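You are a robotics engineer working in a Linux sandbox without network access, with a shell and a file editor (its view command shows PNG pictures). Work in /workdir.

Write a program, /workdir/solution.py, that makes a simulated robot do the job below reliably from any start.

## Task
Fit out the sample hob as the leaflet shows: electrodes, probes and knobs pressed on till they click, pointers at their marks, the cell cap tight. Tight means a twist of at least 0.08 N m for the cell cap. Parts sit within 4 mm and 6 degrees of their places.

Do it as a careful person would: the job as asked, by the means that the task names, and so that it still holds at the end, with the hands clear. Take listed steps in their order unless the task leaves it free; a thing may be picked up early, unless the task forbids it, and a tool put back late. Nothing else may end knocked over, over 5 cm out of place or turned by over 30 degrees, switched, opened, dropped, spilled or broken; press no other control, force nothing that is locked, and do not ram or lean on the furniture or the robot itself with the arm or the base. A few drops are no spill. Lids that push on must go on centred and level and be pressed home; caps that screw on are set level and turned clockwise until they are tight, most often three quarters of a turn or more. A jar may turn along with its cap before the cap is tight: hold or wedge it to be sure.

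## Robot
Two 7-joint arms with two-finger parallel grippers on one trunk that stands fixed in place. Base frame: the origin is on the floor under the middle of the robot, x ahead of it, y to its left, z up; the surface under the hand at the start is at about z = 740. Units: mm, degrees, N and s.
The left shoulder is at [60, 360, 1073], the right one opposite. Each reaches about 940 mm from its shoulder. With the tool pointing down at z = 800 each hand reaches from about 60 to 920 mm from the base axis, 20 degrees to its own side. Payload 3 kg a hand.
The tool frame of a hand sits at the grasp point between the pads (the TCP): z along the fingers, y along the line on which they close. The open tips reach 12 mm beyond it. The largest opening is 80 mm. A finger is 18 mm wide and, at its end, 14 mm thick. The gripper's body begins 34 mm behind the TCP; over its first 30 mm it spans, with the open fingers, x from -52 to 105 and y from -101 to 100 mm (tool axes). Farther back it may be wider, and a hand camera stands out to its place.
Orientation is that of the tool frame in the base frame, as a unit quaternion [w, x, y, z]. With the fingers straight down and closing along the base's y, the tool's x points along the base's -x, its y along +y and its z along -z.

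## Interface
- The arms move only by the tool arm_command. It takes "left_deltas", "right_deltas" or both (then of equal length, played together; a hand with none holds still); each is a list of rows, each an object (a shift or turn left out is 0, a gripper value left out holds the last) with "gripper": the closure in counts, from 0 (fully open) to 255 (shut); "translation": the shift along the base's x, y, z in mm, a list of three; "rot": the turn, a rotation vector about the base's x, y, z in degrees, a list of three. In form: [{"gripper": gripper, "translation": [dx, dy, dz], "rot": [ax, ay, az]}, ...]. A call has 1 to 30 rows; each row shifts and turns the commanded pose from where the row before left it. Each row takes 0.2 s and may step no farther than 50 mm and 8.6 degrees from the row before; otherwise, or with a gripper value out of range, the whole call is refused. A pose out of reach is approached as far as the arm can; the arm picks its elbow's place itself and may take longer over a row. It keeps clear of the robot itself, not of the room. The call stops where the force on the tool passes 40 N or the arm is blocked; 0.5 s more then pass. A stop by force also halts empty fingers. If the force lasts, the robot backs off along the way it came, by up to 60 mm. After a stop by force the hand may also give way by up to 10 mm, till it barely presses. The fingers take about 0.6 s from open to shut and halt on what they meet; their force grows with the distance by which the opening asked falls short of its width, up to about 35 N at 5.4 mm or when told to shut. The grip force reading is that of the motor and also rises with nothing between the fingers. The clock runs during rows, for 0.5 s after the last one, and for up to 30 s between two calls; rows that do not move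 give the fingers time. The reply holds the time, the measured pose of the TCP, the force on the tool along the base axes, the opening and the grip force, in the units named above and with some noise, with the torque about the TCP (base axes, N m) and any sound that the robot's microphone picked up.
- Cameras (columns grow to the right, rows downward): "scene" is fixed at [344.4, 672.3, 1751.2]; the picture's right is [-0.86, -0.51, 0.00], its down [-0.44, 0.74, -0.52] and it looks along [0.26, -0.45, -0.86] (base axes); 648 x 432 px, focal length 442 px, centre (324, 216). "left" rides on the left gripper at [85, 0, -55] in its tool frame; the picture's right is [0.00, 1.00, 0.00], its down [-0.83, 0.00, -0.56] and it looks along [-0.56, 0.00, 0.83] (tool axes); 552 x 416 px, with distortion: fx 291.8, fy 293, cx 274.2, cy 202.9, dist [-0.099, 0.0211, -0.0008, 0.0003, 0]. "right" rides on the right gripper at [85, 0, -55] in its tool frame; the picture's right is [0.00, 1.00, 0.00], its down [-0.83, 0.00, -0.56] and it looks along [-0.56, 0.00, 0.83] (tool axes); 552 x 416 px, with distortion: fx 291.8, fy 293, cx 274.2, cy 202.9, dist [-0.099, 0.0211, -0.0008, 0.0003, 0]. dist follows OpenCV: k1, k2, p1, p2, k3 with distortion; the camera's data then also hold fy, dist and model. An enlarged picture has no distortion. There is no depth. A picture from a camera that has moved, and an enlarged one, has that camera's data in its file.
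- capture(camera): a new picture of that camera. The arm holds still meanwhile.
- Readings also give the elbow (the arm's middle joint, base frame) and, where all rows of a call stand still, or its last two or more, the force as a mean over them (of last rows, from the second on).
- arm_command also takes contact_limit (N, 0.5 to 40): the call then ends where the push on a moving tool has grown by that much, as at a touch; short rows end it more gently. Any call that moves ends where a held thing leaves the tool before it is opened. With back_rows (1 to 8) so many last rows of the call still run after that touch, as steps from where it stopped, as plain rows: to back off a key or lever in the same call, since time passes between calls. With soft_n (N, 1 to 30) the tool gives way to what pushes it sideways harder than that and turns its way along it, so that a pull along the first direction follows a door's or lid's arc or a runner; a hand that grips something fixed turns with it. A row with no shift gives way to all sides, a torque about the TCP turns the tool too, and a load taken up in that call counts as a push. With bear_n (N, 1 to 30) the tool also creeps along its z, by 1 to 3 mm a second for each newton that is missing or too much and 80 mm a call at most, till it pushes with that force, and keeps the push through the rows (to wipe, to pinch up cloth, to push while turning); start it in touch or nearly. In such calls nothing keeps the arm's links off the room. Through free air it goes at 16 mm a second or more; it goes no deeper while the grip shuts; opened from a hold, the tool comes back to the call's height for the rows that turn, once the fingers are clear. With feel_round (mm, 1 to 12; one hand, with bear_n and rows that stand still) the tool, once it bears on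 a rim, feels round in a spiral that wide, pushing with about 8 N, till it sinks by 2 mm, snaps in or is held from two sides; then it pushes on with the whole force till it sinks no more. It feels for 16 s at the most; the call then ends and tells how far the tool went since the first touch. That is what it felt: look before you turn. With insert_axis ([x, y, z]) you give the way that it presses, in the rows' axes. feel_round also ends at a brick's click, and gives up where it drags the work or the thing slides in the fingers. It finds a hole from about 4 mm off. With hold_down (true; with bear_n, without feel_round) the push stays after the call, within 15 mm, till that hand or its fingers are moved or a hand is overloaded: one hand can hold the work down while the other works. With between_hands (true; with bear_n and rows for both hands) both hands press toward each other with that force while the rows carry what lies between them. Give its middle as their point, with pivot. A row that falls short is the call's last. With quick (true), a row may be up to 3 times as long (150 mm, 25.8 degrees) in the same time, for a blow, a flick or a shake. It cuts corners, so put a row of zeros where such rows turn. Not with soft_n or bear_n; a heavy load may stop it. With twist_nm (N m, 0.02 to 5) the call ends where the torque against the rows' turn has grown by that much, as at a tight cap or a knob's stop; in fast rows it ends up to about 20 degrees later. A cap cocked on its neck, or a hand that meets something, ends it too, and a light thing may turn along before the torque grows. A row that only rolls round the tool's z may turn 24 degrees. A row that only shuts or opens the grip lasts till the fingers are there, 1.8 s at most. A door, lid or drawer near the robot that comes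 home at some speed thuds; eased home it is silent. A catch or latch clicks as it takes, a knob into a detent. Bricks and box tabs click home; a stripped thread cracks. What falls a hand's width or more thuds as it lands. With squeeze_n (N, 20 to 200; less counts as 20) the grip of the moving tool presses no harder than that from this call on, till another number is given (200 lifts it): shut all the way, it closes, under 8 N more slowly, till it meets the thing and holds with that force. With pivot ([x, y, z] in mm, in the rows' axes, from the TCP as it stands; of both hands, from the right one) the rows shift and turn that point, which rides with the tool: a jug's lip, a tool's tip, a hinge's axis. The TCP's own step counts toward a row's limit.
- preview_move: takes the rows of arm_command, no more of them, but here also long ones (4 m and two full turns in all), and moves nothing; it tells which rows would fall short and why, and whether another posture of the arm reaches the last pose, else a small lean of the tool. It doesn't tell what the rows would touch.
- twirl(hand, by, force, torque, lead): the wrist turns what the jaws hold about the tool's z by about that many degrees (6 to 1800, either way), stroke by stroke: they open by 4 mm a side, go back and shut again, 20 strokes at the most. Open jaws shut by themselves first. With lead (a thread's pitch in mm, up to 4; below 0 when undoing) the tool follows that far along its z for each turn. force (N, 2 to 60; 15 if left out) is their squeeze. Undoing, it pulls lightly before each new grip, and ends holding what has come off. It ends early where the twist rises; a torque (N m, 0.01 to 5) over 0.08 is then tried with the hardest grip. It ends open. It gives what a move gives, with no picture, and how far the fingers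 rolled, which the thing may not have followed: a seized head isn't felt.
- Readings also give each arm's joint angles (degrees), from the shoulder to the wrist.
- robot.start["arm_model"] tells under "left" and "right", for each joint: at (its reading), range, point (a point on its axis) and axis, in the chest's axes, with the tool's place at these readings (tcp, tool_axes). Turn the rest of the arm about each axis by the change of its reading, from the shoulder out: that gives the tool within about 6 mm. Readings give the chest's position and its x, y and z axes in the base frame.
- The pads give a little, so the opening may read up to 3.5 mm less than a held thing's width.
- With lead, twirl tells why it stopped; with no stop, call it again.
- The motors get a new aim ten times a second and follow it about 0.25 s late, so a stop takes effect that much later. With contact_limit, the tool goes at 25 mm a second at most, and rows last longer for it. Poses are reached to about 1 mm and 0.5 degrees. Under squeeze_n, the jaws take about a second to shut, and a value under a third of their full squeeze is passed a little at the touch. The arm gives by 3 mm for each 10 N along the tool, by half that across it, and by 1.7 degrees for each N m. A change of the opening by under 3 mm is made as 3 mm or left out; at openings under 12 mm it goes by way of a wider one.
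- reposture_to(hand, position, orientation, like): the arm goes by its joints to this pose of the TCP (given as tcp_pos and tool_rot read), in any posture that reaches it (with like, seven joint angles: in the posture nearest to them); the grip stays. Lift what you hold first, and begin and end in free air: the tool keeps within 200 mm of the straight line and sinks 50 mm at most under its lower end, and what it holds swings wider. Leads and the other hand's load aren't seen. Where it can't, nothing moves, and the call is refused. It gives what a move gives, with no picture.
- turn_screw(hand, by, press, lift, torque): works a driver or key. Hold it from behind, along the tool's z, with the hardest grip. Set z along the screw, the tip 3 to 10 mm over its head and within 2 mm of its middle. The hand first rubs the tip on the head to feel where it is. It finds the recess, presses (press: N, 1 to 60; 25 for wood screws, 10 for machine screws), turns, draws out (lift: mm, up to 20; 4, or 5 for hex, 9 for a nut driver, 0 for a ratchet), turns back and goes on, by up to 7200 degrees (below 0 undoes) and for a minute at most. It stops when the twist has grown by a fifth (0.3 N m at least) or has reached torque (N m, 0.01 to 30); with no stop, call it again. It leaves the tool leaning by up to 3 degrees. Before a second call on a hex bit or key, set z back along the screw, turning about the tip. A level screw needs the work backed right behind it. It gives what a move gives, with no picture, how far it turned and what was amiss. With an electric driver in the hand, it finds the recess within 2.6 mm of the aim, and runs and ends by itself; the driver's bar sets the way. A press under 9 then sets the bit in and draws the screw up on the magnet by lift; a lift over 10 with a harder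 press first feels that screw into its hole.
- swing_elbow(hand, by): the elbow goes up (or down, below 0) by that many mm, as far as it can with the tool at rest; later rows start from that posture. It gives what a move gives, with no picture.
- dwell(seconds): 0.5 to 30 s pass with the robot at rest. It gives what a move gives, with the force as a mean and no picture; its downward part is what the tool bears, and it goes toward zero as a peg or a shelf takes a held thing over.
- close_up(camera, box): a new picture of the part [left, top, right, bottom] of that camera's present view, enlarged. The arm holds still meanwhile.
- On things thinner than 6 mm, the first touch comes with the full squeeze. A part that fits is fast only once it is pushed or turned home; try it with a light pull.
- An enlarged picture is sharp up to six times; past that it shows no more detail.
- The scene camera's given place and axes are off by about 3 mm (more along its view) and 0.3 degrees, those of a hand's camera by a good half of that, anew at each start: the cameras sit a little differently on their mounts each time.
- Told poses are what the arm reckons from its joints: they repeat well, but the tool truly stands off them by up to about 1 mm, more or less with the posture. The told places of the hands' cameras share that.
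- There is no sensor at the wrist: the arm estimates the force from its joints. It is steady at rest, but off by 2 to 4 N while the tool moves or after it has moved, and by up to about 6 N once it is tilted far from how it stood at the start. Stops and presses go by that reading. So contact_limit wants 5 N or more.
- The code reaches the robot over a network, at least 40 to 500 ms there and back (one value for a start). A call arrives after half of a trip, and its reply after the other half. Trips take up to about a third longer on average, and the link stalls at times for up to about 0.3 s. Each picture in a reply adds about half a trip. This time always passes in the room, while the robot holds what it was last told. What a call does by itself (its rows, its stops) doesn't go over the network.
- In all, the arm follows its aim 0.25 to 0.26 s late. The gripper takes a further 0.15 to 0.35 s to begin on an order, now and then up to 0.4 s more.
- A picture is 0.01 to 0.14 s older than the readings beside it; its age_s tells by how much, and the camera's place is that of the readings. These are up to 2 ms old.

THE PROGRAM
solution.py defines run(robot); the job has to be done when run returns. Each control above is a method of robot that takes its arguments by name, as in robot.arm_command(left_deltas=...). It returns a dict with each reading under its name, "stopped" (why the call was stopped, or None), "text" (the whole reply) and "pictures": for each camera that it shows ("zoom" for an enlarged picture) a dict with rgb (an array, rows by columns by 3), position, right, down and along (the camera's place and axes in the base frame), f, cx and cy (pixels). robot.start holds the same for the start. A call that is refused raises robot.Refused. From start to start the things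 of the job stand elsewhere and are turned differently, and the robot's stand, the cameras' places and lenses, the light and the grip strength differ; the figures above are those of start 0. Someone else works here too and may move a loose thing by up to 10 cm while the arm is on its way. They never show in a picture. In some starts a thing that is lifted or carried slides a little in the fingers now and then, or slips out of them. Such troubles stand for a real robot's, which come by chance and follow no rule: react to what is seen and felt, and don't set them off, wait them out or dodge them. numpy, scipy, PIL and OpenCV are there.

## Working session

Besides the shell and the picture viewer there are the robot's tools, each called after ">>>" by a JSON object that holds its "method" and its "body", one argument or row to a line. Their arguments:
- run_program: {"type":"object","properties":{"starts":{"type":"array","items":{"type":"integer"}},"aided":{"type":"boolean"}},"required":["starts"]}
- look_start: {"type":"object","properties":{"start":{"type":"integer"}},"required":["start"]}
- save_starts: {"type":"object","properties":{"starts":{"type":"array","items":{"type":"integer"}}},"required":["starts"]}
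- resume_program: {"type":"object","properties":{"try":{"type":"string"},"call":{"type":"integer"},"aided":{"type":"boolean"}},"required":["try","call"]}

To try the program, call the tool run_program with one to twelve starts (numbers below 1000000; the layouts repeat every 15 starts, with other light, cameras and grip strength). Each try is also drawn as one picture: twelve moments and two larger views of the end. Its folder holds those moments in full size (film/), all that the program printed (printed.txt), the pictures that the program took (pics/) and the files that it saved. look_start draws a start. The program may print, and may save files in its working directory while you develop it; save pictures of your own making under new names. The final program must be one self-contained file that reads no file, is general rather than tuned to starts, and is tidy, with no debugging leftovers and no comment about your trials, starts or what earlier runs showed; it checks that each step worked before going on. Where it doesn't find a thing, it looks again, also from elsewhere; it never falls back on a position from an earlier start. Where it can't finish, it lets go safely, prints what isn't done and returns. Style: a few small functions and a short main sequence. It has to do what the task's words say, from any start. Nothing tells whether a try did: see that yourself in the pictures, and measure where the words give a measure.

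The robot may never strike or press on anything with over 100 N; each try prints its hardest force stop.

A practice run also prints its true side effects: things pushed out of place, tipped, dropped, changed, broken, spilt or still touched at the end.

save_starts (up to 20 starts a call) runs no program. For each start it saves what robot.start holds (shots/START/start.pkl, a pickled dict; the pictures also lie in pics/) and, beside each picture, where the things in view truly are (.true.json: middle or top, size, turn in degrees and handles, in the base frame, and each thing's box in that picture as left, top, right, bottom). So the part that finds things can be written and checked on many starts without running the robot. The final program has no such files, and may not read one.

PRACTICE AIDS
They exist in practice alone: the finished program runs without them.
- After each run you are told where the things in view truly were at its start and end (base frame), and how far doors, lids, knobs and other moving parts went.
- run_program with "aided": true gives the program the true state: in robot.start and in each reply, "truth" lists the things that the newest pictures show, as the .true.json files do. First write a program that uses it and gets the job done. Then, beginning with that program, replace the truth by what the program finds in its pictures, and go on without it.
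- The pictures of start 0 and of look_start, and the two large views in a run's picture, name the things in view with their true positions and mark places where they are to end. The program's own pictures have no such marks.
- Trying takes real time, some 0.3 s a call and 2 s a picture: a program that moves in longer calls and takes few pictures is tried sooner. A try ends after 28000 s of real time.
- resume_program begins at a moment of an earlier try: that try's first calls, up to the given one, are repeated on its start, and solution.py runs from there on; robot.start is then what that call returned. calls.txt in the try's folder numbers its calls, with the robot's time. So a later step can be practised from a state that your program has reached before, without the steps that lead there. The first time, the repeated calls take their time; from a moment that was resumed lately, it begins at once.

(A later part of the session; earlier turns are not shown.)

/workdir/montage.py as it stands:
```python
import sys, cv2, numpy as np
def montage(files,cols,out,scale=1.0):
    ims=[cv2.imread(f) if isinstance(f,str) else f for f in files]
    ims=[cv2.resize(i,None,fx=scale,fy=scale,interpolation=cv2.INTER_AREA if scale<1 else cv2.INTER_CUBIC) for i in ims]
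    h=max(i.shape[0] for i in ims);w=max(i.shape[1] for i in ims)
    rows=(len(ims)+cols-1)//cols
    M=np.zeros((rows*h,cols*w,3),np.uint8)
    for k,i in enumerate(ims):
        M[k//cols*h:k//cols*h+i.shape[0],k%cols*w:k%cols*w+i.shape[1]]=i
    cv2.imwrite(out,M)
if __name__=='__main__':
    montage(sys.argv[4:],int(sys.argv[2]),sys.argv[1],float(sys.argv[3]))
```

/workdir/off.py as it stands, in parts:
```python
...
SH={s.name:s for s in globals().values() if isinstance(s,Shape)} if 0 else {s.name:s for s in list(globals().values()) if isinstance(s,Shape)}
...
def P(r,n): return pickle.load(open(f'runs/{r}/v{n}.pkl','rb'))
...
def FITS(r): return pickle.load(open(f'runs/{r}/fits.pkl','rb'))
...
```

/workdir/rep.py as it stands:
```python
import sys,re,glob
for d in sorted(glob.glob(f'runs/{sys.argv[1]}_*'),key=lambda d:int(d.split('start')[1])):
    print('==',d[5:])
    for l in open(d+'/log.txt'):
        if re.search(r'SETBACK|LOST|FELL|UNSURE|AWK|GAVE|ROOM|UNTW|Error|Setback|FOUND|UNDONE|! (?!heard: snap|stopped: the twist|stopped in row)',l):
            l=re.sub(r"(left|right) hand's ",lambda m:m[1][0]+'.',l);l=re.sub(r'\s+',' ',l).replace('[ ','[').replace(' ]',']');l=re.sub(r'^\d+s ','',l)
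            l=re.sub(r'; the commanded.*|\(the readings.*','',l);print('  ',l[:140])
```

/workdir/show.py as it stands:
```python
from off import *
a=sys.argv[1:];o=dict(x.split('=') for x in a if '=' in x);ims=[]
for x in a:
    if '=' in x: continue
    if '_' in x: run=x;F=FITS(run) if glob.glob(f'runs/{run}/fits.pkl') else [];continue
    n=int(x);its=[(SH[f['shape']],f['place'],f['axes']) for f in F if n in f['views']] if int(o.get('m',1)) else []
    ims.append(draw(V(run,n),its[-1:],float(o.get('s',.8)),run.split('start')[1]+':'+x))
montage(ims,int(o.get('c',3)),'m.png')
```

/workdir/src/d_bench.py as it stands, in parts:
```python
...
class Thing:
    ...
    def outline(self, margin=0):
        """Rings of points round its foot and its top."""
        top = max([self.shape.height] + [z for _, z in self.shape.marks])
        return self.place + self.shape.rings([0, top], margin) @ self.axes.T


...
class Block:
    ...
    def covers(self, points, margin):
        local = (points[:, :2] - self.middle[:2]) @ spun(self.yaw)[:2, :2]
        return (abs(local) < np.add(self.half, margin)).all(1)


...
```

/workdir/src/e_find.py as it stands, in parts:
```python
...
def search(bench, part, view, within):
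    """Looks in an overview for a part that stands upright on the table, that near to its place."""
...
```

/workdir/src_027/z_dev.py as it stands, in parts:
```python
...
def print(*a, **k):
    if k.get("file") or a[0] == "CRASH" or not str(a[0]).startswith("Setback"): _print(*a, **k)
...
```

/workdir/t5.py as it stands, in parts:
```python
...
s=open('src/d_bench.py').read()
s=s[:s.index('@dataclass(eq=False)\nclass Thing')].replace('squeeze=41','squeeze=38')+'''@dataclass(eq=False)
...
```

```bash
cd /workdir; python rep.py 030 | cut -c1-420; echo; grep -vE "FIT" runs/030_start72/log.txt | cut -c1-180 | head -60
```

```text
== 030_start64
   c79 p18 UNTWIST [64.7 20.6 -67.8 121.3 24.1 53.4 -16.8] 
   c97 p19 SETBACK r.flame probe the r.flame probe doesn't click 
   c322 p68 ! fingers rolled: 887.0 
   c322 p68 ! strokes: 7 
== 030_start65
   c286 p64 ! fingers rolled: 887.0 
   c286 p64 ! strokes: 7 
   c340 p79 SETBACK r.knob the r.knob doesn't sit right 
   c357 p83 ! heard: pop 
   c387 p91 SETBACK l.knob the l.knob doesn't sit right 
   c404 p95 ! heard: pop 
== 030_start66
   c293 p66 ! fingers rolled: 887.0 
   c293 p66 ! strokes: 7 
   c330 p75 SETBACK r.knob the fingers didn't close on the r.knob 
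== 030_start67
   c246 p57 SETBACK l.pan support the l.pan support doesn't sit right 
   c275 p65 SETBACK l.pan support the l.pan support doesn't sit right 
   c351 p82 ! fingers rolled: 886.0 
   c351 p82 ! strokes: 7 
== 030_start68
   c76 p17 UNTWIST [63.5 19.7 -66.1 121.3 22.2 52.8 -15.3] 
   c111 p21 SETBACK r.drip pan stopped in row 5 (right hand): the held thing left the tool
   c115 p21 FELL r.drip pan [672.3 -179. 860.6] 
   c163 p35 SETBACK l.drip pan the fingers didn't close on the l.drip pan 
   c281 p67 SETBACK l.pan support stopped in row 3 (left hand): the held thing left the tool
   c282 p67 FELL l.pan support [827.4 432.5 847.1] 
   c318 p77 SETBACK r.pan support the r.pan support doesn't go in 
   c373 p86 ! fingers rolled: 886.0 
   c373 p86 ! strokes: 7 
== 030_start69
   c299 p69 ! fingers rolled: 886.0 
   c299 p69 ! strokes: 7 
== 030_start70
   c308 p71 ! fingers rolled: 887.0 
   c308 p71 ! strokes: 7 
== 030_start71
   c107 p20 SETBACK r.drip pan the fingers met something above the r.drip pan 
   c314 p73 ! fingers rolled: 886.0 
   c314 p73 ! strokes: 7 
== 030_start72
   c35 p12 SETBACK l.cell cap l.cell stopped in row 2 (left hand): the held thing left the tool
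   c36 p12 FELL l.cell [588.5 101.2 764.2] 
   c56 p17 SETBACK l.cell cap l.cell stopped in row 2 (left hand): the held thing left the tool
   c57 p17 FELL l.cell [786.7 223.3 856.4] 
   c101 p36 UNTWIST [143.4 -55.2 -132.5 86.3 -52.4 45. -65.9] 
   c139 p54 SETBACK l.cell cap l.cell can't find the l.cell 
   c233 p68 SETBACK l.electrode the l.electrode doesn't click 
   c245 p69 SETBACK l.electrode can't measure the l.electrode 
   c304 p78 SETBACK l.electrode the l.electrode doesn't click 
   c316 p79 SETBACK l.electrode can't measure the l.electrode 
   c375 p88 SETBACK l.electrode the l.electrode doesn't click 
== 030_start73
   c76 p17 UNTWIST [67.9 24.2 -71.8 121.2 28.8 54.3 -20.4] 
   c111 p20 SETBACK r.drip pan the fingers didn't close on the r.drip pan 
   c175 p38 ROOM l.centre cap 45.59 ["l.knob"] [np.float64(25.91244200198227)] 
   c319 p73 ! fingers rolled: 887.0 
   c319 p73 ! strokes: 7 
== 030_start74
   c150 p31 SETBACK l.centre cap the fingers met something above the l.centre cap 
   c170 p38 SETBACK l.centre cap the l.centre cap isn't where it was 
   c184 p42 SETBACK l.centre cap the l.centre cap isn't where it was 
   c198 p46 SETBACK l.centre cap the l.centre cap isn't where it was 
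   c212 p50 SETBACK l.centre cap the l.centre cap isn't where it was 
== 030_start75
   c298 p68 ! fingers rolled: 886.0 
   c298 p68 ! strokes: 7 

73s c31 p12 LOC left hand's cell [-0.3 -0.8 -0. ] 0.55
73s c31 p12 PLAN left hand's cell [588.3 100.4 744. ] 0.0 [588.3 100.4 796.    0.    0.    0. ] 26 left
80s c35 p12   ! stopped in row 2 (left hand): the held thing left the tool; the commanded pose is now the measured one
80s c35 p12 SETBACK left hand's cell cap left hand's cell stopped in row 2 (left hand): the held thing left the tool; the commanded pose is now the measured one
81s c36 p12 FELL left hand's cell [588.5 101.2 764.2]
100s c46 p14 EXAM left hand's cell [588.5 101.2 764.5] [588.  100.7 791.8] 178.71 0.18
130s c52 p17 EXAM left hand's cell [781.  212.2 820.1] [788.7 221.4 837.7] 178.93 0.45
130s c52 p17 PLAN left hand's cell [788.7 221.4 837.7] 155.35 [793.6 221.9 817.1   0.   25.    0. ] 24.06 left
160s c56 p17   ! stopped in row 2 (left hand): the held thing left the tool; the commanded pose is now the measured one
160s c56 p17 SETBACK left hand's cell cap left hand's cell stopped in row 2 (left hand): the held thing left the tool; the commanded pose is now the measured one
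162s c57 p17 FELL left hand's cell [786.7 223.3 856.4]
181s c67 p19 EXAM left hand's cell [786.7 223.3 822.5] [804.  200.2 809.5] 43.77 0.08
212s c73 p22 EXAM left hand's cell [585.7  97.3 764.5] [593.6  95.7 823.9] 167.34 0.42
233s c77 p24 EXAM left hand's cell [789.7 -13.7 820.1] [798.3 -21.  840. ] 166.23 0.38
254s c81 p26 EXAM left hand's cell [591.7 151.3 762.1] [594.4 149.7 801.8] 165.13 0.37
285s c87 p29 EXAM left hand's cell [580.   64.  746.4] [589.1  50.  792.2] 177.06 0.2
312s c93 p32 EXAM left hand's cell [589.  310.  762.1] [593.3 320.3 802.7] 177.62 0.07
332s c97 p34 EXAM left hand's cell [526.  283.  765.3] [531.7 302.  739.1] 89.82 0.0
352s c101 p36 EXAM left hand's cell [844.  316.  762.1] [860.1 332.1 787.1] 101.68 0.0
352s c101 p36 UNTWIST [ 143.4  -55.2 -132.5   86.3  -52.4   45.   -65.9]
391s c109 p39 EXAM left hand's cell [778.  -14.  823.3] [788.5 -20.5 839.5] 178.39 0.38
411s c113 p41 EXAM left hand's cell [784.  214.  820.1] [790.  221.5 840.4] 176.04 0.42
432s c117 p43 EXAM left hand's cell [592.   49.  764.5] [588.   49.8 784.4] 178.82 0.1
462s c123 p46 EXAM left hand's cell [583.  145.  755.5] [588.1 142.1 747.2] 12.62 0.3
488s c129 p49 EXAM left hand's cell [934.  313.  762.1] [931.7 324.4 773.7] 139.3 0.27
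508s c133 p51 EXAM left hand's cell [925.  307.  762.1] [944.4 298.4 738.1] 40.63 0.25
538s c139 p54 EXAM left hand's cell [934.  274.  762.1] [910.  274.  743.7] 89.28 0.04
538s c139 p54 SETBACK left hand's cell cap left hand's cell can't find the left hand's cell
566s c149 p56 EXAM left hand's cell [786.7 223.3 822.5] [792.5 221.5 839.7] 177.49 0.4
599s c155 p59 EXAM left hand's cell [585.7  97.3 764.5] [581.9 105.  745.8] 8.9 0.51
599s c155 p59 PLAN left hand's cell [581.9 105.  745.8] 0.05 [ 588.4  100.3  797.2 -119.5   -7.2    5.3] 26 left
622s c161 p60 LOC left hand's cell cap [-1.  -0.8  0. ] 0.72
622s c161 p60 PUSH [937.8 293.6 740. ] 42.32 [915.7 265.6 798.4 180.   26.    0. ]
630s c165 p61 LOC left hand's cell cap [ 0.4 -1.2  0. ] 0.71
630s c165 p61 PUSH [939.  324.4 740. ] 23.1 [917.  296.4 798.4 180.   26.    0. ]
634s c168 p62 LOC left hand's cell cap [ 1.1 -1.8  0. ] 0.7
634s c168 p62 PUSH [940.8 354.6 740. ] 11.0 [916.3 321.9 793.7 190.   29.5   5.2]
640s c171 p63 LOC left hand's cell cap [-0.4 -2.   0. ] 0.79
640s c171 p63 PUSH [940.7 384.6 740. ] 0.0 [916.  352.  793.7 190.   29.5   5.2]
644s c174 p64 LOC left hand's cell cap [ 0.2 -1.5  0. ] 0.76
644s c174 p64 PUSH [941.3 415.  740. ] 0.0 [915.3 382.1 792.7 190.   31.5   5.6]
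649s c177 p65 LOC left hand's cell cap [-1.5 -2.2 -0. ] 0.73
649s c177 p65 PUSH [940.2 444.9 740. ] 0.0 [912.9 412.4 793.7 190.   29.5   5.2]
654s c180 p66 LOC left hand's cell cap [-0.8 -1.7 -0. ] 0.72
664s c184 p66 DOWN left hand's cell 17.33 entry 16.0 [ 1.  -0.1 17.3  0.1 -0.1 -0.3] [-0.3 -2.4  1.5]
681s c185 p66 FELT [ 2.6  1.6 16.1 -1.2 -0.2 -0.4] [ 0.6 -3.4  6.7] 
687s c188 p66 DOWN left hand's cell 16.13 entry 16.0 [-0.1 -0.3 16.1  0.2  0.  -0.3] [ 0.3 -0.2 -1.1]
704s c189 p66 FELT [ 2.   0.1 12.  -0.3  0.4  0.2] [ 1.3 -2.   7.8] 
710s c192 p66 DOWN left hand's cell 12.03 entry 16.0 [ 1.1  0.4 12.   0.3 -0.1 -0.1] [ 0.5 -4.1  1.5]
727s c193 p66 FELT [3.3 0.7 7.4 1.2 0.4 0.1] [ 3.1 -2.1  7.1] 
733s c196 p66 DOWN left hand's cell 8.83 entry 16.0 [ 0.6  0.4  8.8 -0.1 -0.1  0.2] [-0.3 -1.9  0.5]
751s c197 p66 FELT [-0.5  0.3  6.2 -1.1 -0.   0.1] [-1.1 -4.   8.2] 
757s c200 p66 DOWN left hand's cell 6.23 entry 16.0 [0.3 0.5 6.2 0.2 0.3 0.3] [-0.9 -1.9  1.2]
765s c201 p66 FELT [ -1.1   1.2 -10.3  -0.1   0.8  -0.6] [-0.9 -2.6  2.7]  or is held from two side
770s c205 p67 LOC left hand's flame probe [-1.  -1.1 -0. ] 0.74
770s c205 p67 PLAN left hand's flame probe [587.8 150.  746. ] 3.25 [ 587.8  150.   780.5 -165.     0.     0. ] 23 left
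784s c212 p67 DOWN left hand's flame probe 9.3 entry 10 [ 0.2 -0.1  9.3 -0.   0.   0. ] [-0.7 -2.8 -0.2]
789s c213 p67 PRESS [ 790.9  222.3  839.1 -175.     0.5    0. ] [-0.4 -3.  -0.4] False
809s c215 p67   ! heard: snap
809s c215 p67 PRESS [ 791.   222.2  830.2 -176.4    1.7    0.9] [ 2.2 -0.7 -0.2] True
```

```bash
cd /workdir && grep -vE "FIT" runs/030_start74/log.txt | cut -c1-200 | tail -34
```

```text
177s c90 p18 PLAN right hand's electrode [588.   3. 746.] 9.67 [586.6   3.  782.8 180.   20.    0. ] 23 right
189s c97 p18 DOWN right hand's electrode 1.5 entry 10 [ 0.1  0.3  1.5 -0.2  0.   0.2] [ 0.3 -0.2  4.4]
192s c98 p18   ! heard: snap
192s c98 p18 PRESS [829.7 -22.9 836.3 180.2  20.1   0.4] [-0.8 -0.8  2. ] True
198s c102 p19 LOC right hand's drip pan [-0.5 -1.3  0. ] 0.78
198s c102 p19 PLAN right hand's drip pan [ 642.4 -244.6  740. ] 3.25 [ 642.4 -313.2  757.   180.     0.     0. ] 19 right
202s c106 p20 HELD right hand's drip pan [1.7 0.6 2.5] [ 0.7 -0.4  0. ] 0.76 open 3.0 41.9
207s c109 p21 HELD right hand's drip pan [0.8 0.7 1.5] [-1.7 -0.5 -0. ] 0.68 open 2.9 41.9
213s c111 p21 DOWN right hand's drip pan -2.31 entry 45.0 [-0.2  0.6 -2.3  0.  -0.4  0.2] [-1.2  3.4  1.4]
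216s c115 p22 SEAT right hand's drip pan [ 0.6 -0.6 -0. ] 0.63 [ 0.7 -0.6  0.2] 0.61 0.68 0
220s c117 p23 LOC right hand's centre cap [ 0.8 -1.8  0. ] 0.73
220s c117 p23 PLAN right hand's centre cap [584.  -67.6 740. ] 11.0 [583.  -68.2 757.4 210.   13.    7.5] 40 right
225s c121 p24 HELD right hand's centre cap [0.2 1.4 0.3] [ 0.4 -0.5  0.1] 0.88 open 27.1 42.3
229s c124 p25 HELD right hand's centre cap [-0.  -0.5 -0. ] [-0.1  0.5 -0. ] 0.82 open 27.1 42.1
233s c126 p25 DOWN right hand's centre cap 0.26 entry 12.0 [ 0.7  0.2  0.3 -0.   0.2  0.1] [0.6 0.3 2. ]
237s c130 p26 SEAT right hand's centre cap [-0.4 -0.1  0. ] 0.74 [-0.3 -0.1  0.5] 0.32 0.78 0
242s c133 p27 LOC left hand's drip pan [-1.4  0.2  0. ] 0.76
242s c133 p27 PLAN left hand's drip pan [649.8 434.3 740. ] 3.0 [649.8 502.9 757.   -0.    0.    0. ] 19 left
246s c137 p28 HELD left hand's drip pan [-1.6  1.2 -0.2] [ 0.2 -0.3 -0. ] 0.8 open 3.9 41.7
251s c140 p29 HELD left hand's drip pan [0.1 0.1 1.3] [-0.5  0.2 -0. ] 0.63 open 3.9 41.7
257s c142 p29 DOWN left hand's drip pan -0.22 entry 45.0 [ 0.3  0.4 -0.2  0.1  0.1 -0. ] [0.  0.  2.8]
260s c146 p30 SEAT left hand's drip pan [ 0.8  0.2 -0. ] 0.62 [0.8 0.2 0.1] 0.29 0.6 0
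267s c148 p31 LOC left hand's centre cap [-1.  1.  0.] 0.4
267s c148 p31 PLAN left hand's centre cap [619.  273.8 740. ] 3.0 [ 619.   273.8  755.5 -180.     0.     0. ] 40 left
271s c150 p31 SETBACK left hand's centre cap the fingers met something above the left hand's centre cap
287s c162 p34 EXAM left hand's centre cap [619.  273.8 748. ] [629.2 285.  772.7] 47.08 0.13
319s c168 p37 EXAM left hand's centre cap [628.  303.8 747.7] [627.5 303.2 739.7] 0.39 0.66
337s c170 p38 SETBACK left hand's centre cap the left hand's centre cap isn't where it was
352s c182 p41 EXAM left hand's centre cap [627.5 303.2 747.7] [627.3 303.2 739.2] 0.29 0.62
369s c184 p42 SETBACK left hand's centre cap the left hand's centre cap isn't where it was
385s c196 p45 EXAM left hand's centre cap [627.3 303.2 747.7] [627.1 303.2 739.5] 0.4 0.54
402s c198 p46 SETBACK left hand's centre cap the left hand's centre cap isn't where it was
419s c210 p49 EXAM left hand's centre cap [627.1 303.2 747.7] [627.4 303.5 739.8] 0.41 0.76
436s c212 p50 SETBACK left hand's centre cap the left hand's centre cap isn't where it was
```

```bash
cd /workdir && python show.py 030_start74 31 32 36 38 030_start72 13 14 16 17 c=4 s=.75
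```

```text
(no output)
```

View /workdir/m.png

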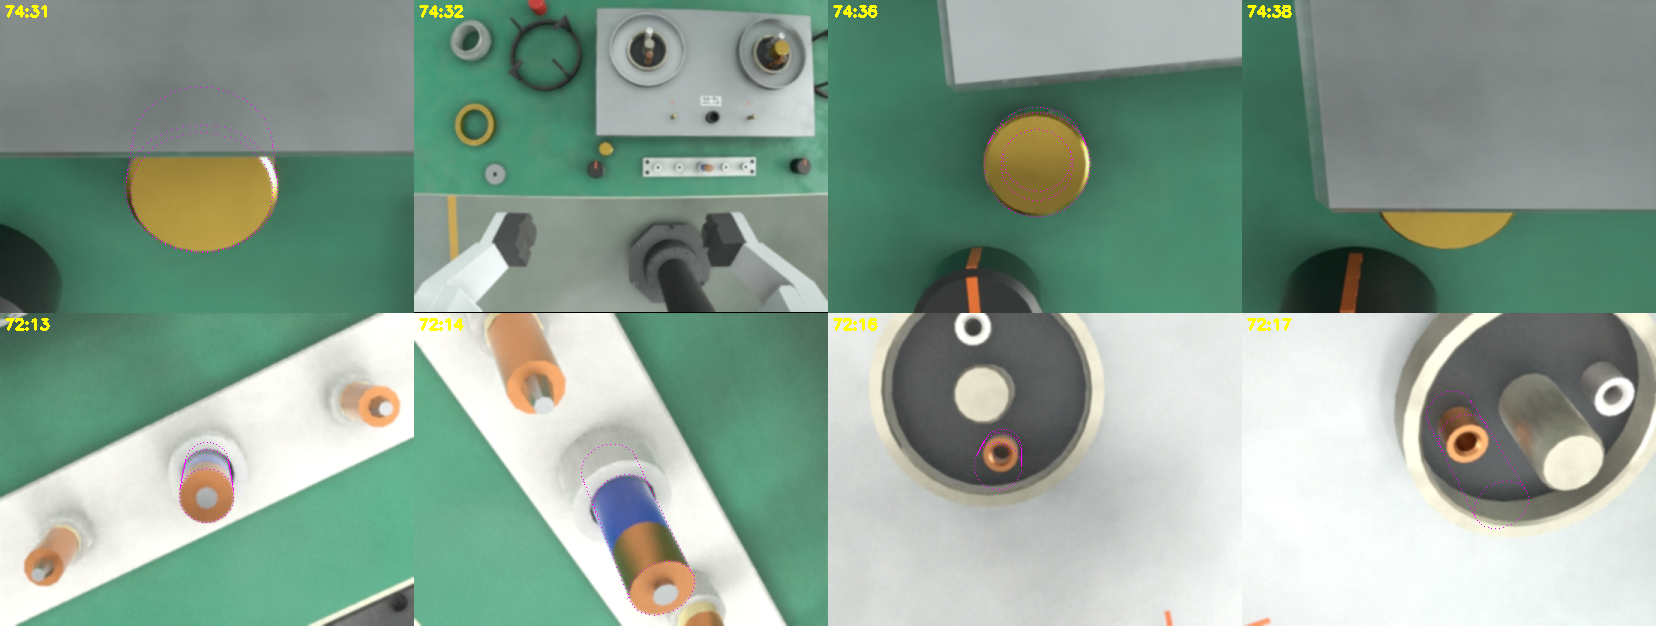

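```bash
cd /workdir && sed -n '/c215 p67 PRESS/,$p' runs/030_start72/log.txt | cut -c1-170 | head -36; awk '$1>=53 && $1<=57' runs/030_start72/moves.txt | cut -c1-150; grep FIT runs/030_start72/log.txt | cut -c1-150 | tail -7
```

```text
809s c215 p67 PRESS [ 791.   222.2  830.2 -176.4    1.7    0.9] [ 2.2 -0.7 -0.2] True
815s c219 p68 LOC left hand's electrode [-1.  -1.1 -0. ] 0.69
815s c219 p68 PLAN left hand's electrode [587.9 195.  746. ] 4.94 [ 587.9  195.   780.5 -180.     0.     0. ] 23 left
829s c226 p68 DOWN left hand's electrode 9.2 entry 10 [-0.   0.1  9.2  0.2  0.3  0.1] [ 0.3 -1.6  1.6]
838s c227 p68 FELT [ 9.3 -1.6  5.9 -0.5  0.8  0.2] [1.7 2.8 7.1] 
842s c228 p68 PRESS [ 843.7  220.8  837.5 -180.3    1.5    0.1] [-0.4 -2.2  2.4] False
850s c230 p68 PRESS [ 846.7  221.7  831.7 -180.1    1.9    0.1] [-1.9 -2.   4.1] False
862s c232 p68 PRESS [ 848.9  221.8  830.6 -181.     1.1   -0.4] [-4.2 -2.7  3.8] False
868s c233 p68 SETBACK left hand's electrode the left hand's electrode doesn't click
878s c238 p68 DOWN left hand's electrode -0.8 entry 10.0 [ 0.5  0.6 -0.8  0.2  0.2 -0.3] [-1.2 -1.6  0.2]
886s c245 p69 LOC left hand's electrode [ 7.1 -2.5 -0. ] 0.33
886s c245 p69 SETBACK left hand's electrode can't measure the left hand's electrode
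906s c257 p72 EXAM left hand's electrode [587.9 195.  767.5] [602.6 197.  739.2] 10.53 0.34
942s c263 p75 EXAM left hand's electrode [613.  195.  752.8] [592.3 195.5 758.4] 111.68 0.6
942s c263 p75 PLAN left hand's electrode [592.3 195.5 758.4] 88.23 [ 620.3  195.6  757.2 -180.    -0.     0. ] 20.11 left
966s c267 p75 ASIDE left hand's electrode [682.4 285.9 797.5] 111.68 -> 90 3.5 [677.8 283.3 812.2  30.  -18.5 -11.1]
993s c277 p77 EXAM left hand's electrode [682.4 285.9 802.9] [700.2 296.  803.2] 89.86 0.53
1008s c278 p77 PLAN left hand's electrode [700.2 296.  803.2] 3.12 [675.9 281.9 814.2  30.   39.   22.5] 19.95 right
1028s c285 p77 DOWN left hand's electrode 1.07 entry 10.0 [ 0.4  0.2  1.1  0.1  0.1 -0.3] [0.4 0.9 3.4]
1038s c290 p78 LOC left hand's electrode [-0.4 -0.2 -0. ] 0.48
1038s c290 p78 PLAN left hand's electrode [587.4 194.8 746. ] 6.19 [587.4 194.8 780.5 -75.    0.    0. ] 23 left
1054s c297 p78 DOWN left hand's electrode 9.4 entry 10 [-0.6  0.2  9.4 -0.3  0.4 -0.2] [ 0.  -1.6 -0.7]
1064s c298 p78 FELT [-0.2 -8.6 -3.6 -0.2  0.2 -0.1] [-0.5 -2.3  1.9]  or is held from two side
1069s c299 p78 PRESS [832.4 212.7 829.8  -5.3   0.8  -0. ] [-1.2 -2.8  0.5] False
1090s c301 p78 PRESS [836.  209.2 821.6  -1.9   0.6  -0.6] [-0.3 -0.5  4.4] False
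1111s c303 p78 PRESS [839.8 209.3 821.8   1.5   1.   -0.3] [-0.9 -1.1  5.5] False
1119s c304 p78 SETBACK left hand's electrode the left hand's electrode doesn't click
1130s c309 p78 DOWN left hand's electrode -2.4 entry 10.0 [ 0.2  0.1 -2.4  0.1  0.  -0.2] [-0.7 -2.2 -0.1]
1139s c316 p79 LOC left hand's electrode [-0.5 -1.8  0. ] 0.23
1139s c316 p79 SETBACK left hand's electrode can't measure the left hand's electrode
1163s c328 p82 EXAM left hand's electrode [587.4 194.8 767.5] [586.2 210.9 807.2] 131.57 0.31
1198s c334 p85 EXAM left hand's electrode [550.  176.8 761.4] [537.3 181.8 744.9] 82.08 0.64
1198s c334 p85 PLAN left hand's electrode [537.3 181.8 744.9] 47.23 [ 559.4  170.   757.4 -210.     4.3   -2.5] 21.66 left
1220s c338 p85 ASIDE left hand's electrode [682.4 285.9 797.5] 82.18 -> 90 4.0 [678.1 283.4 810.9  30.1   2.4   1.5]
1248s c348 p87 EXAM left hand's electrode [682.4 285.9 802.9] [700.7 296.5 804. ] 90.38 0.68
1262s c349 p87 PLAN left hand's electrode [700.7 296.5 804. ] 3.68 [676.3 282.5 814.8  30.   39.   22.5] 19.96 right
53 154 arm_com left 17  [792.9 221.  861.9] [-0.1 -2.1  1.1] 23.8 0.1 [ 35  46 -26  97  31  19  -7] 
54 157 arm_com left 5 6 [794.  222.5 817.8] [ 1.2 -2.3  3.1] 23.8 0.0 [ 33  50 -22  95  32  15  -8] 
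55 158 arm_com left 1  [793.5 222.2 817.3] [ 0.8 -3.2  3.4] 16.4 31.3 [ 33  50 -22  95  32  15  -8] 
56 160 arm_com left 2  [791.5 223.6 836.2] [-0.9 -0.6  0.7] 0.0 24.4 [ 33  48 -23  97  32  16  -8] STOP
57 162 arm_com left 3  [791.5 223.3 836. ] [-0.5 -0.7  0.8] 0.0 24.0 [ 33  48 -23  97  32  16  -8] 
47s c18 p7 FIT shaft [686.   26.1 798.3] [0.0, 0.0, 0.0, 0.0, 0.0, 0.0] 0.79
68s c27 p10 FIT burner [811.  222.4 797.5] [0.0, 0.0, 0.0, 0.0, 0.0, 0.0] 0.73
68s c27 p10 FIT burner [809.8 223.3 797.5] [0.0, 0.0, 0.0, 0.0, 0.0, 0.0] 0.72
68s c27 p10 FIT burner [808.7 222.  797.5] [0.0, 0.0, 0.0, 0.0, 0.0, 0.0] 0.65
68s c27 p10 FIT burner [810.  222.1 797.5] [0.33, 0.82, 0.08, 0.01, -0.03, 0.18] 0.69
70s c29 p11 FIT shaft [685.3 175.6 797.5] [0.0, 0.0, 0.0, 0.0, 0.0, 0.0] 0.84
70s c29 p11 FIT neck [685.3 100.1 797.5] [0.0, 0.0, 0.0, 0.0, 0.0, 0.0] 0.69
```

```bash
cd /workdir && grep -E "hand's knob |PRESS|pop" runs/030_start65/log.txt | tail -34 | cut -c1-190; echo; grep -E "left hand's pan support" runs/030_start67/log.txt | cut -c1-200
```

```text
658s c322 p74 LOC right hand's knob [-0.9  1.5  0. ] 0.81
658s c322 p74 PLAN right hand's knob [ 558.  -124.3  740. ] 0.02 [ 558.  -124.3  757.5   45.8    0.     0. ] 48 right
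664s c326 p75 HELD right hand's knob [ 0.1 -0.2  0.1] [-0.1  0.   0. ] 0.87 open 35.1 31.1
668s c329 p76 HELD right hand's knob [ 0.2 -0.1  0.3] [ 0.2  0.1 -0. ] 0.92 open 35.1 30.8
673s c331 p76 DOWN right hand's knob 1.56 entry 14.0 [ 0.1 -0.   1.6  0.3 -0.2  0.1] [ 1.6 -0.1  0.5]
678s c332 p76 PRESS [684.8  24.8 821.2  45.8   0.5   0.7] [ 0.4 -0.1  1. ] True
682s c336 p77 SEAT right hand's knob [-0.1  0.1  0. ] 0.75 [-0.1  0.1 -0.2] 0.18 0.76 0
693s c340 p79 EXAM right hand's knob [684.5  24.  816.3] [684.6  24.2 805.2] 0.08 0.78
693s c340 p79 SETBACK right hand's knob the right hand's knob doesn't sit right
722s c352 p82 EXAM right hand's knob [684.6  24.2 816.7] [684.8  24.1 805.1] 0.87 0.59
722s c352 p82 PLAN right hand's knob [684.8  24.1 805.1] 0.22 [684.5  24.1 822.6 127.6   0.9  -0.1] 48 right
741s c356 p83 HELD right hand's knob [-0.2  1.5 -0.1] [-0.6 -0.4  0. ] 0.88 open 35.1 31.3
742s c357 p83   ! heard: pop
744s c359 p84 HELD right hand's knob [ 0.1 -0.3  0.1] [ 0.6 -0.1  0. ] 0.88 open 35.1 30.8
749s c361 p84 DOWN right hand's knob 1.48 entry 14.0 [ 0.2  0.1  1.5 -0.  -0.1 -0.3] [-1.6  0.8 -0.7]
754s c362 p84 PRESS [685.7  24.5 821.3 134.8   0.5  -0.3] [-0.7  0.  -0.7] True
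758s c366 p85 SEAT right hand's knob [-0.2  0.   0. ] 0.76 [-0.3  0.1 -0.1] 0.07 0.77 0
765s c369 p86 LOC left hand's knob [ 2.   0.6 -0. ] 0.74
765s c369 p86 PLAN left hand's knob [610.8 304.2 739.9] 0.27 [ 610.8  304.2  757.4 -189.6    0.     0. ] 48 left
771s c373 p87 HELD left hand's knob [-2.  -0.6 -1.9] [ 0.1 -8.4  0. ] 0.19 open 35.1 30.8
775s c376 p88 HELD left hand's knob [-0.2  0.1 -0.2] [ 0.   0.1 -0. ] 0.96 open 35.1 30.5
780s c378 p88 DOWN left hand's knob 3.02 entry 14.0 [-0.1  0.2  3.  -0.2  0.1 -0.1] [ 0.5 -0.6  0.7]
784s c379 p88 PRESS [ 686.3  174.6  820.9 -180.1    0.1   -0.1] [-0.9  0.1  2.4] True
788s c383 p89 SEAT left hand's knob [-0.7 -0.2 -0. ] 0.78 [-0.4 -0.3  0.3] 0.3 0.81 0
795s c387 p91 EXAM left hand's knob [685.5 174.8 816.4] [685.5 174.6 805.6] 0.21 0.81
795s c387 p91 SETBACK left hand's knob the left hand's knob doesn't sit right
823s c399 p94 EXAM left hand's knob [685.5 174.6 817.1] [685.4 174.4 805.3] 0.16 0.84
823s c399 p94 PLAN left hand's knob [685.4 174.4 805.3] 0.47 [ 685.4  174.4  822.8 -128.8    0.1    0.1] 48 left
840s c403 p95 HELD left hand's knob [-0.2  0.3 -0.2] [-0.3  0.1 -0. ] 0.87 open 35.1 30.5
842s c404 p95   ! heard: pop
844s c406 p96 HELD left hand's knob [0.2 0.  0.2] [ 0.1 -0.   0. ] 0.96 open 35.1 31.2
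848s c408 p96 DOWN left hand's knob 1.65 entry 14.0 [ 0.   0.1  1.6 -0.2 -0.2  0.2] [-0.6 -0.5  2.9]
853s c409 p96 PRESS [ 685.7  175.2  820.9 -135.1   -0.2    0.2] [-3.6  1.4  5. ] True
857s c413 p97 SEAT left hand's knob [-0.4 -0.2  0. ] 0.79 [-0.2 -0.2  0.2] 0.43 0.86 0

395s c229 p52 LOC left hand's pan support [ 0.8 -0.4 -0. ] 0.92
395s c229 p52 PLAN left hand's pan support [816.9 439.6 740. ] 0.02 [ 779.5  400.7  796.5 -133.9    0.     0. ] 26 left
399s c233 p53 HELD left hand's pan support [-0.2  0.  -0.4] [-0.1  0.2  0. ] 0.96 open 5.5 30.2
404s c236 p54 HELD left hand's pan support [-1.9 -0.2  0.7] [-0.2 -1.3 -0. ] 0.63 open 5.5 29.3
411s c238 p54 DOWN left hand's pan support 1.1 entry 45.0 [ 0.6 -0.4  1.1  0.3  0.4  0.4] [-1.1  0.6 -1.5]
415s c242 p55 SEAT left hand's pan support [-1.2 -0.8  0. ] 0.56 [2.3 2.3 0.6] 11.03 0.67 0
422s c246 p57 EXAM left hand's pan support [810.7 222.5 803.2] [811.8 222.9 801.1] 1.44 0.47
422s c246 p57 SETBACK left hand's pan support the left hand's pan support doesn't sit right
439s c258 p60 EXAM left hand's pan support [811.9 223.  806.3] [811.8 222.6 800.4] 1.47 0.48
439s c258 p60 PLAN left hand's pan support [811.8 222.6 800.4] 0.58 [ 775.2  184.6  858.1 -134.8   -1.4   -0.4] 26 left
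447s c262 p61 HELD left hand's pan support [-2.7  0.4  8.7] [ 0.8 -3.8  0. ] 0.42 open 5.5 29.9
450s c265 p62 HELD left hand's pan support [-1.7 -0.3  3. ] [-0.2 -0.6 -0. ] 0.64 open 5.5 30.5
456s c267 p62 DOWN left hand's pan support 1.09 entry 45.0 [ 0.6 -0.3  1.1 -0.2  0.6  0.4] [-0.1 -0.9 -2.9]
460s c271 p63 SEAT left hand's pan support [-0.9 -0.7  0. ] 0.66 [2.3 2.3 0.5] 10.23 0.69 0
466s c275 p65 EXAM left hand's pan support [810.7 222.5 803.2] [811.6 222.6 800.7] 1.44 0.53
466s c275 p65 SETBACK left hand's pan support the left hand's pan support doesn't sit right
484s c287 p68 EXAM left hand's pan support [811.7 222.6 805.9] [811.7 222.6 801.1] 1.56 0.53
484s c287 p68 PLAN left hand's pan support [811.7 222.6 801.1] 0.58 [ 774.9  185.3  859.  -134.9   -1.3   -0.9] 26 left
492s c291 p69 HELD left hand's pan support [-2.   0.2  8.6] [ 0.2 -3.7  0. ] 0.4 open 5.5 30.3
495s c294 p70 HELD left hand's pan support [-2.4 -0.1  4.7] [-0.3 -1.3 -0. ] 0.63 open 5.5 30.0
502s c296 p70 DOWN left hand's pan support 1.43 entry 45.0 [ 0.2  0.3  1.4 -0.   0.5  0.4] [-1.4 -0.5 -1.1]
506s c300 p71 SEAT left hand's pan support [-1.1 -0.9  0. ] 0.72 [1.7 1.7 0.5] 9.12 0.74 0
512s c304 p73 EXAM left hand's pan support [810.7 222.5 803.2] [811.2 222.6 800.3] 1.4 0.58
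```

```bash
cd /workdir && grep -E "right hand's flame probe" runs/030_start64/log.txt | cut -c1-170; sed -n '/right hand.s flame probe/,/SETBACK/p' runs/030_start64/log.txt | grep -E "FELT|PRESS" | head -5 | cut -c1-150; for s in 71 73; do grep -E "right hand's drip pan" runs/030_start$s/log.txt | head -7 | cut -c1-170; done; grep -E "left hand's drip pan" runs/030_start68/log.txt | head -7 | cut -c1-170; python show.py 030_start65 74 76 77 86 88 89 030_start67 55 56 57 c=5 s=.62
```

```text
183s c83 p19 LOC right hand's flame probe [ 0.5 -0.8 -0. ] 0.64
183s c83 p19 PLAN right hand's flame probe [588.2  51.4 746. ] 9.34 [588.8  51.4 781.9  -0.  -10.    0. ] 23 right
203s c91 p19 DOWN right hand's flame probe 8.2 entry 10 [ 0.3  0.6  8.2  0.1 -0.1 -0.1] [-0.7 -2.2  1.7]
244s c97 p19 SETBACK right hand's flame probe the right hand's flame probe doesn't click
259s c105 p19 DOWN right hand's flame probe 4.8 entry 26.16 [-0.3 -0.4  4.8 -0.3 -0.1  0.3] [-2.6 -1.   1.1]
268s c110 p20 LOC right hand's flame probe [-0.7  0.4 -0. ] 0.63
268s c110 p20 PLAN right hand's flame probe [587.5  51.8 746. ] 6.34 [586.8  51.8 781.9 180.   10.    0. ] 23 right
283s c117 p20 DOWN right hand's flame probe 8.7 entry 10 [ 0.  -0.6  8.7  0.   0.  -0. ] [-1.5  1.3  1.8]
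207s c92 p19 PRESS [788.9 -20.5 844.1 175.5  10.5  -0.9] [-3.  -8.7  8.4] False
221s c94 p19 PRESS [791.1 -27.3 837.3 180.3   6.7   9.1] [ 1.1 -1.3  4.7] False
235s c96 p19 PRESS [791.4 -27.2 835.7 181.6   7.1  10.1] [-2.   0.5  2.5] False
263s c106 p19 FELT [-0.5 -0.7 -4.3 -0.3  1.2 -0.4] [-0.7  0.1  2. ]  or is held from two side
288s c118 p20 PRESS [788.5 -21.2 836.2 180.1  10.    0. ] [0.7 0.9 1.2] True
212s c105 p20 LOC right hand's drip pan [1.7 1.  0. ] 0.79
212s c105 p20 PLAN right hand's drip pan [ 625.9 -248.7  740. ] 3.76 [ 643.7 -315.   757.   195.     0.     0. ] 19 right
216s c107 p20 SETBACK right hand's drip pan the fingers met something above the right hand's drip pan
234s c119 p23 EXAM right hand's drip pan [ 625.9 -248.7  747.2] [ 623.2 -267.1  791. ] 44.48 0.3
258s c125 p26 EXAM right hand's drip pan [ 625.  -281.7  747.3] [ 625.2 -281.4  740. ] 0.11 0.76
264s c127 p27 LOC right hand's drip pan [ 0.2 -0.3  0. ] 0.77
264s c127 p27 PLAN right hand's drip pan [ 625.4 -281.7  740.1] 3.0 [ 559.1 -299.4  757.1  105.     0.     0. ] 19 right
218s c108 p20 LOC right hand's drip pan [-3.4  0.7  0. ] 0.74
218s c108 p20 PLAN right hand's drip pan [ 678.9 -233.5  740. ] 3.75 [ 696.6 -299.8  757.   195.     0.     0. ] 19 right
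222s c111 p20 SETBACK right hand's drip pan the fingers didn't close on the right hand's drip pan
240s c123 p23 EXAM right hand's drip pan [ 678.9 -233.5  747.2] [ 661.  -250.1  792.9] 45.21 0.17
264s c129 p26 EXAM right hand's drip pan [ 607.  -260.5  746.8] [ 607.7 -260.3  739.5] 0.2 0.73
270s c131 p27 LOC right hand's drip pan [-0.6 -0.5  0. ] 0.76
270s c131 p27 PLAN right hand's drip pan [ 607.  -260.7  739.6] 3.01 [ 540.8 -278.5  756.6  105.     0.     0. ] 19 right
338s c160 p35 LOC left hand's drip pan [ 0.8 -0.1  0. ] 0.79
338s c160 p35 PLAN left hand's drip pan [638.5 445.5 740. ] 3.01 [ 604.2  504.9  757.  -150.     0.     0. ] 19 left
344s c163 p35 SETBACK left hand's drip pan the fingers didn't close on the left hand's drip pan
364s c175 p38 EXAM left hand's drip pan [638.5 445.5 747.2] [630.9 463.4 791.8] 44.49 0.24
390s c181 p41 EXAM left hand's drip pan [631.  475.5 747.2] [631.2 475.2 739.7] 0.2 0.75
396s c183 p42 LOC left hand's drip pan [0.3 0.6 0. ] 0.79
396s c183 p42 PLAN left hand's drip pan [631.5 475.8 740. ] 3.0 [565.3 458.1 757.  -75.    0.    0. ] 19 left
```

View /workdir/m.png

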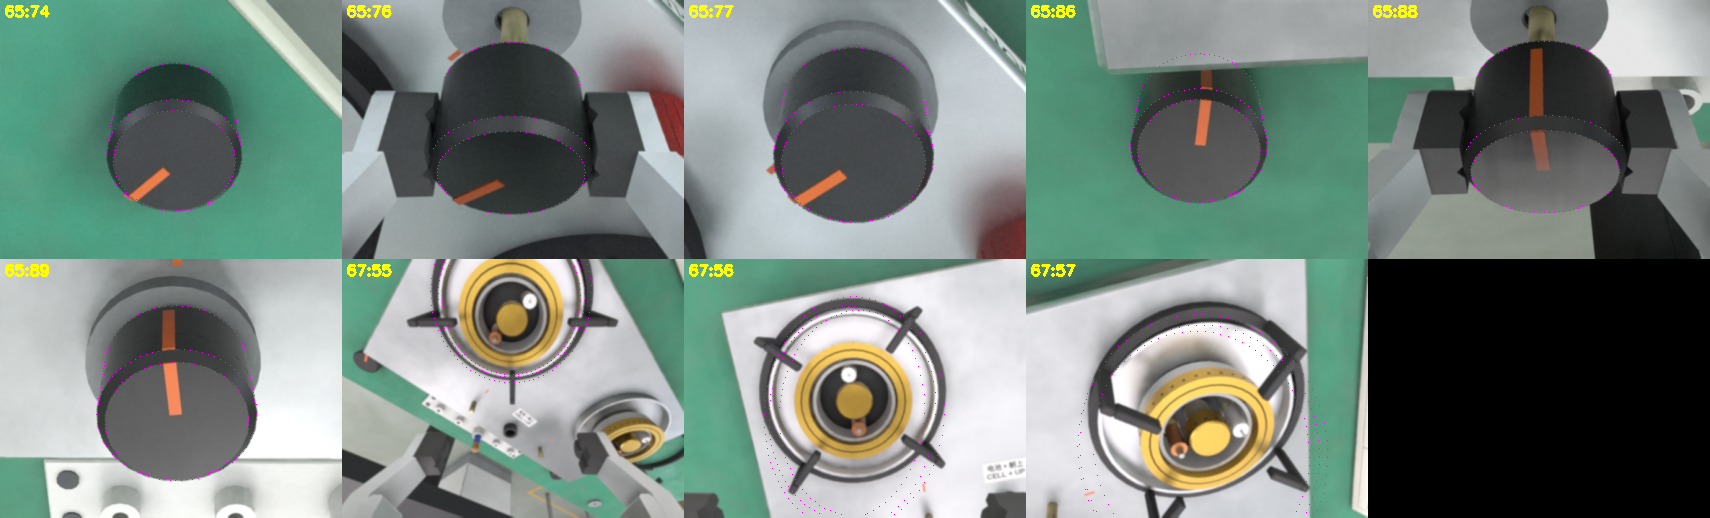

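```bash
cd /workdir && cat > t24.py <<'EOF'
from off import *
import re, t18
R = [r[5:] for r in sorted(glob.glob('runs/0[1-3]*_start*')) if r[5:8] >= '019' and glob.glob(r + '/log.txt')]
# rods: first touch height and what followed
import collections
C = collections.Counter()
for r in R:
    L = open(f'runs/{r}/log.txt').read().split('\n')
    for i, l in enumerate(L):
        m = re.search(r"DOWN (\w+) hand's (flame probe|electrode) (\S+) entry", l)
        if m:
            seq = []
            for k in L[i + 1:i + 9]:
                if ' FELT ' in k: seq.append('F%.0f' % np.hypot(*map(float, re.search(r'\[(.*?)\]', k)[1].split()[:2])))
                elif ' PRESS ' in k: seq.append('P' + k.split()[-1][0])
                elif '!' not in k: break
            if any(s[0] == 'P' for s in seq): C[m[2], ' '.join(seq)] += 1
for k, v in sorted(C.items()): print(k, v)
# share of the outline hidden by the hob in LOC views
rows = []
for r in R:
    if r[:3] not in ('024', '030'): continue
    F = FITS(r)
    for l in open(f'runs/{r}/log.txt'):
        m = re.match(r"\d+s c\d+ p(\d+) LOC \w+ hand's (.*?) \[.*\] (\S+)", l)
        if m:
            n = int(m[1]); f = max([f for f in F if f['views'] == [n]], key=lambda f: f['q']); p = P(r, n)
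            o = Thing(SH[m[2]], f['place']).outline(); s = np.linspace(o, p['position'], 60)
            h = (t18.HOB.covers(s.reshape(-1, 3), 0) & (s.reshape(-1, 3)[:, 2] < 797)).reshape(60, -1).any(0).mean()
            if h: rows.append((m[2], round(h, 2), float(m[3])))
for name in {r[0] for r in rows}: print(name, [(float(h), q) for n, h, q in sorted(rows, key=lambda r: r[1]) if n == name])
EOF
python t24.py
```

```text
('electrode', 'F0 PT') 1
('electrode', 'F1 PT') 5
('electrode', 'F2 PT') 2
('electrode', 'F3 PT') 2
('electrode', 'F8 PF PF PF') 1
('electrode', 'F9 PF PF PF') 2
('electrode', 'PF PF PF') 1
('electrode', 'PT') 65
('flame probe', 'F1 PT') 4
('flame probe', 'F2 PT') 6
('flame probe', 'F3 PT') 8
('flame probe', 'PF PF') 1
('flame probe', 'PF PF PF') 1
('flame probe', 'PF PT') 7
('flame probe', 'PT') 54
knob [(0.1, 0.74), (0.1, 0.75)]
centre cap [(0.19, 0.72), (0.42, 0.4)]
```

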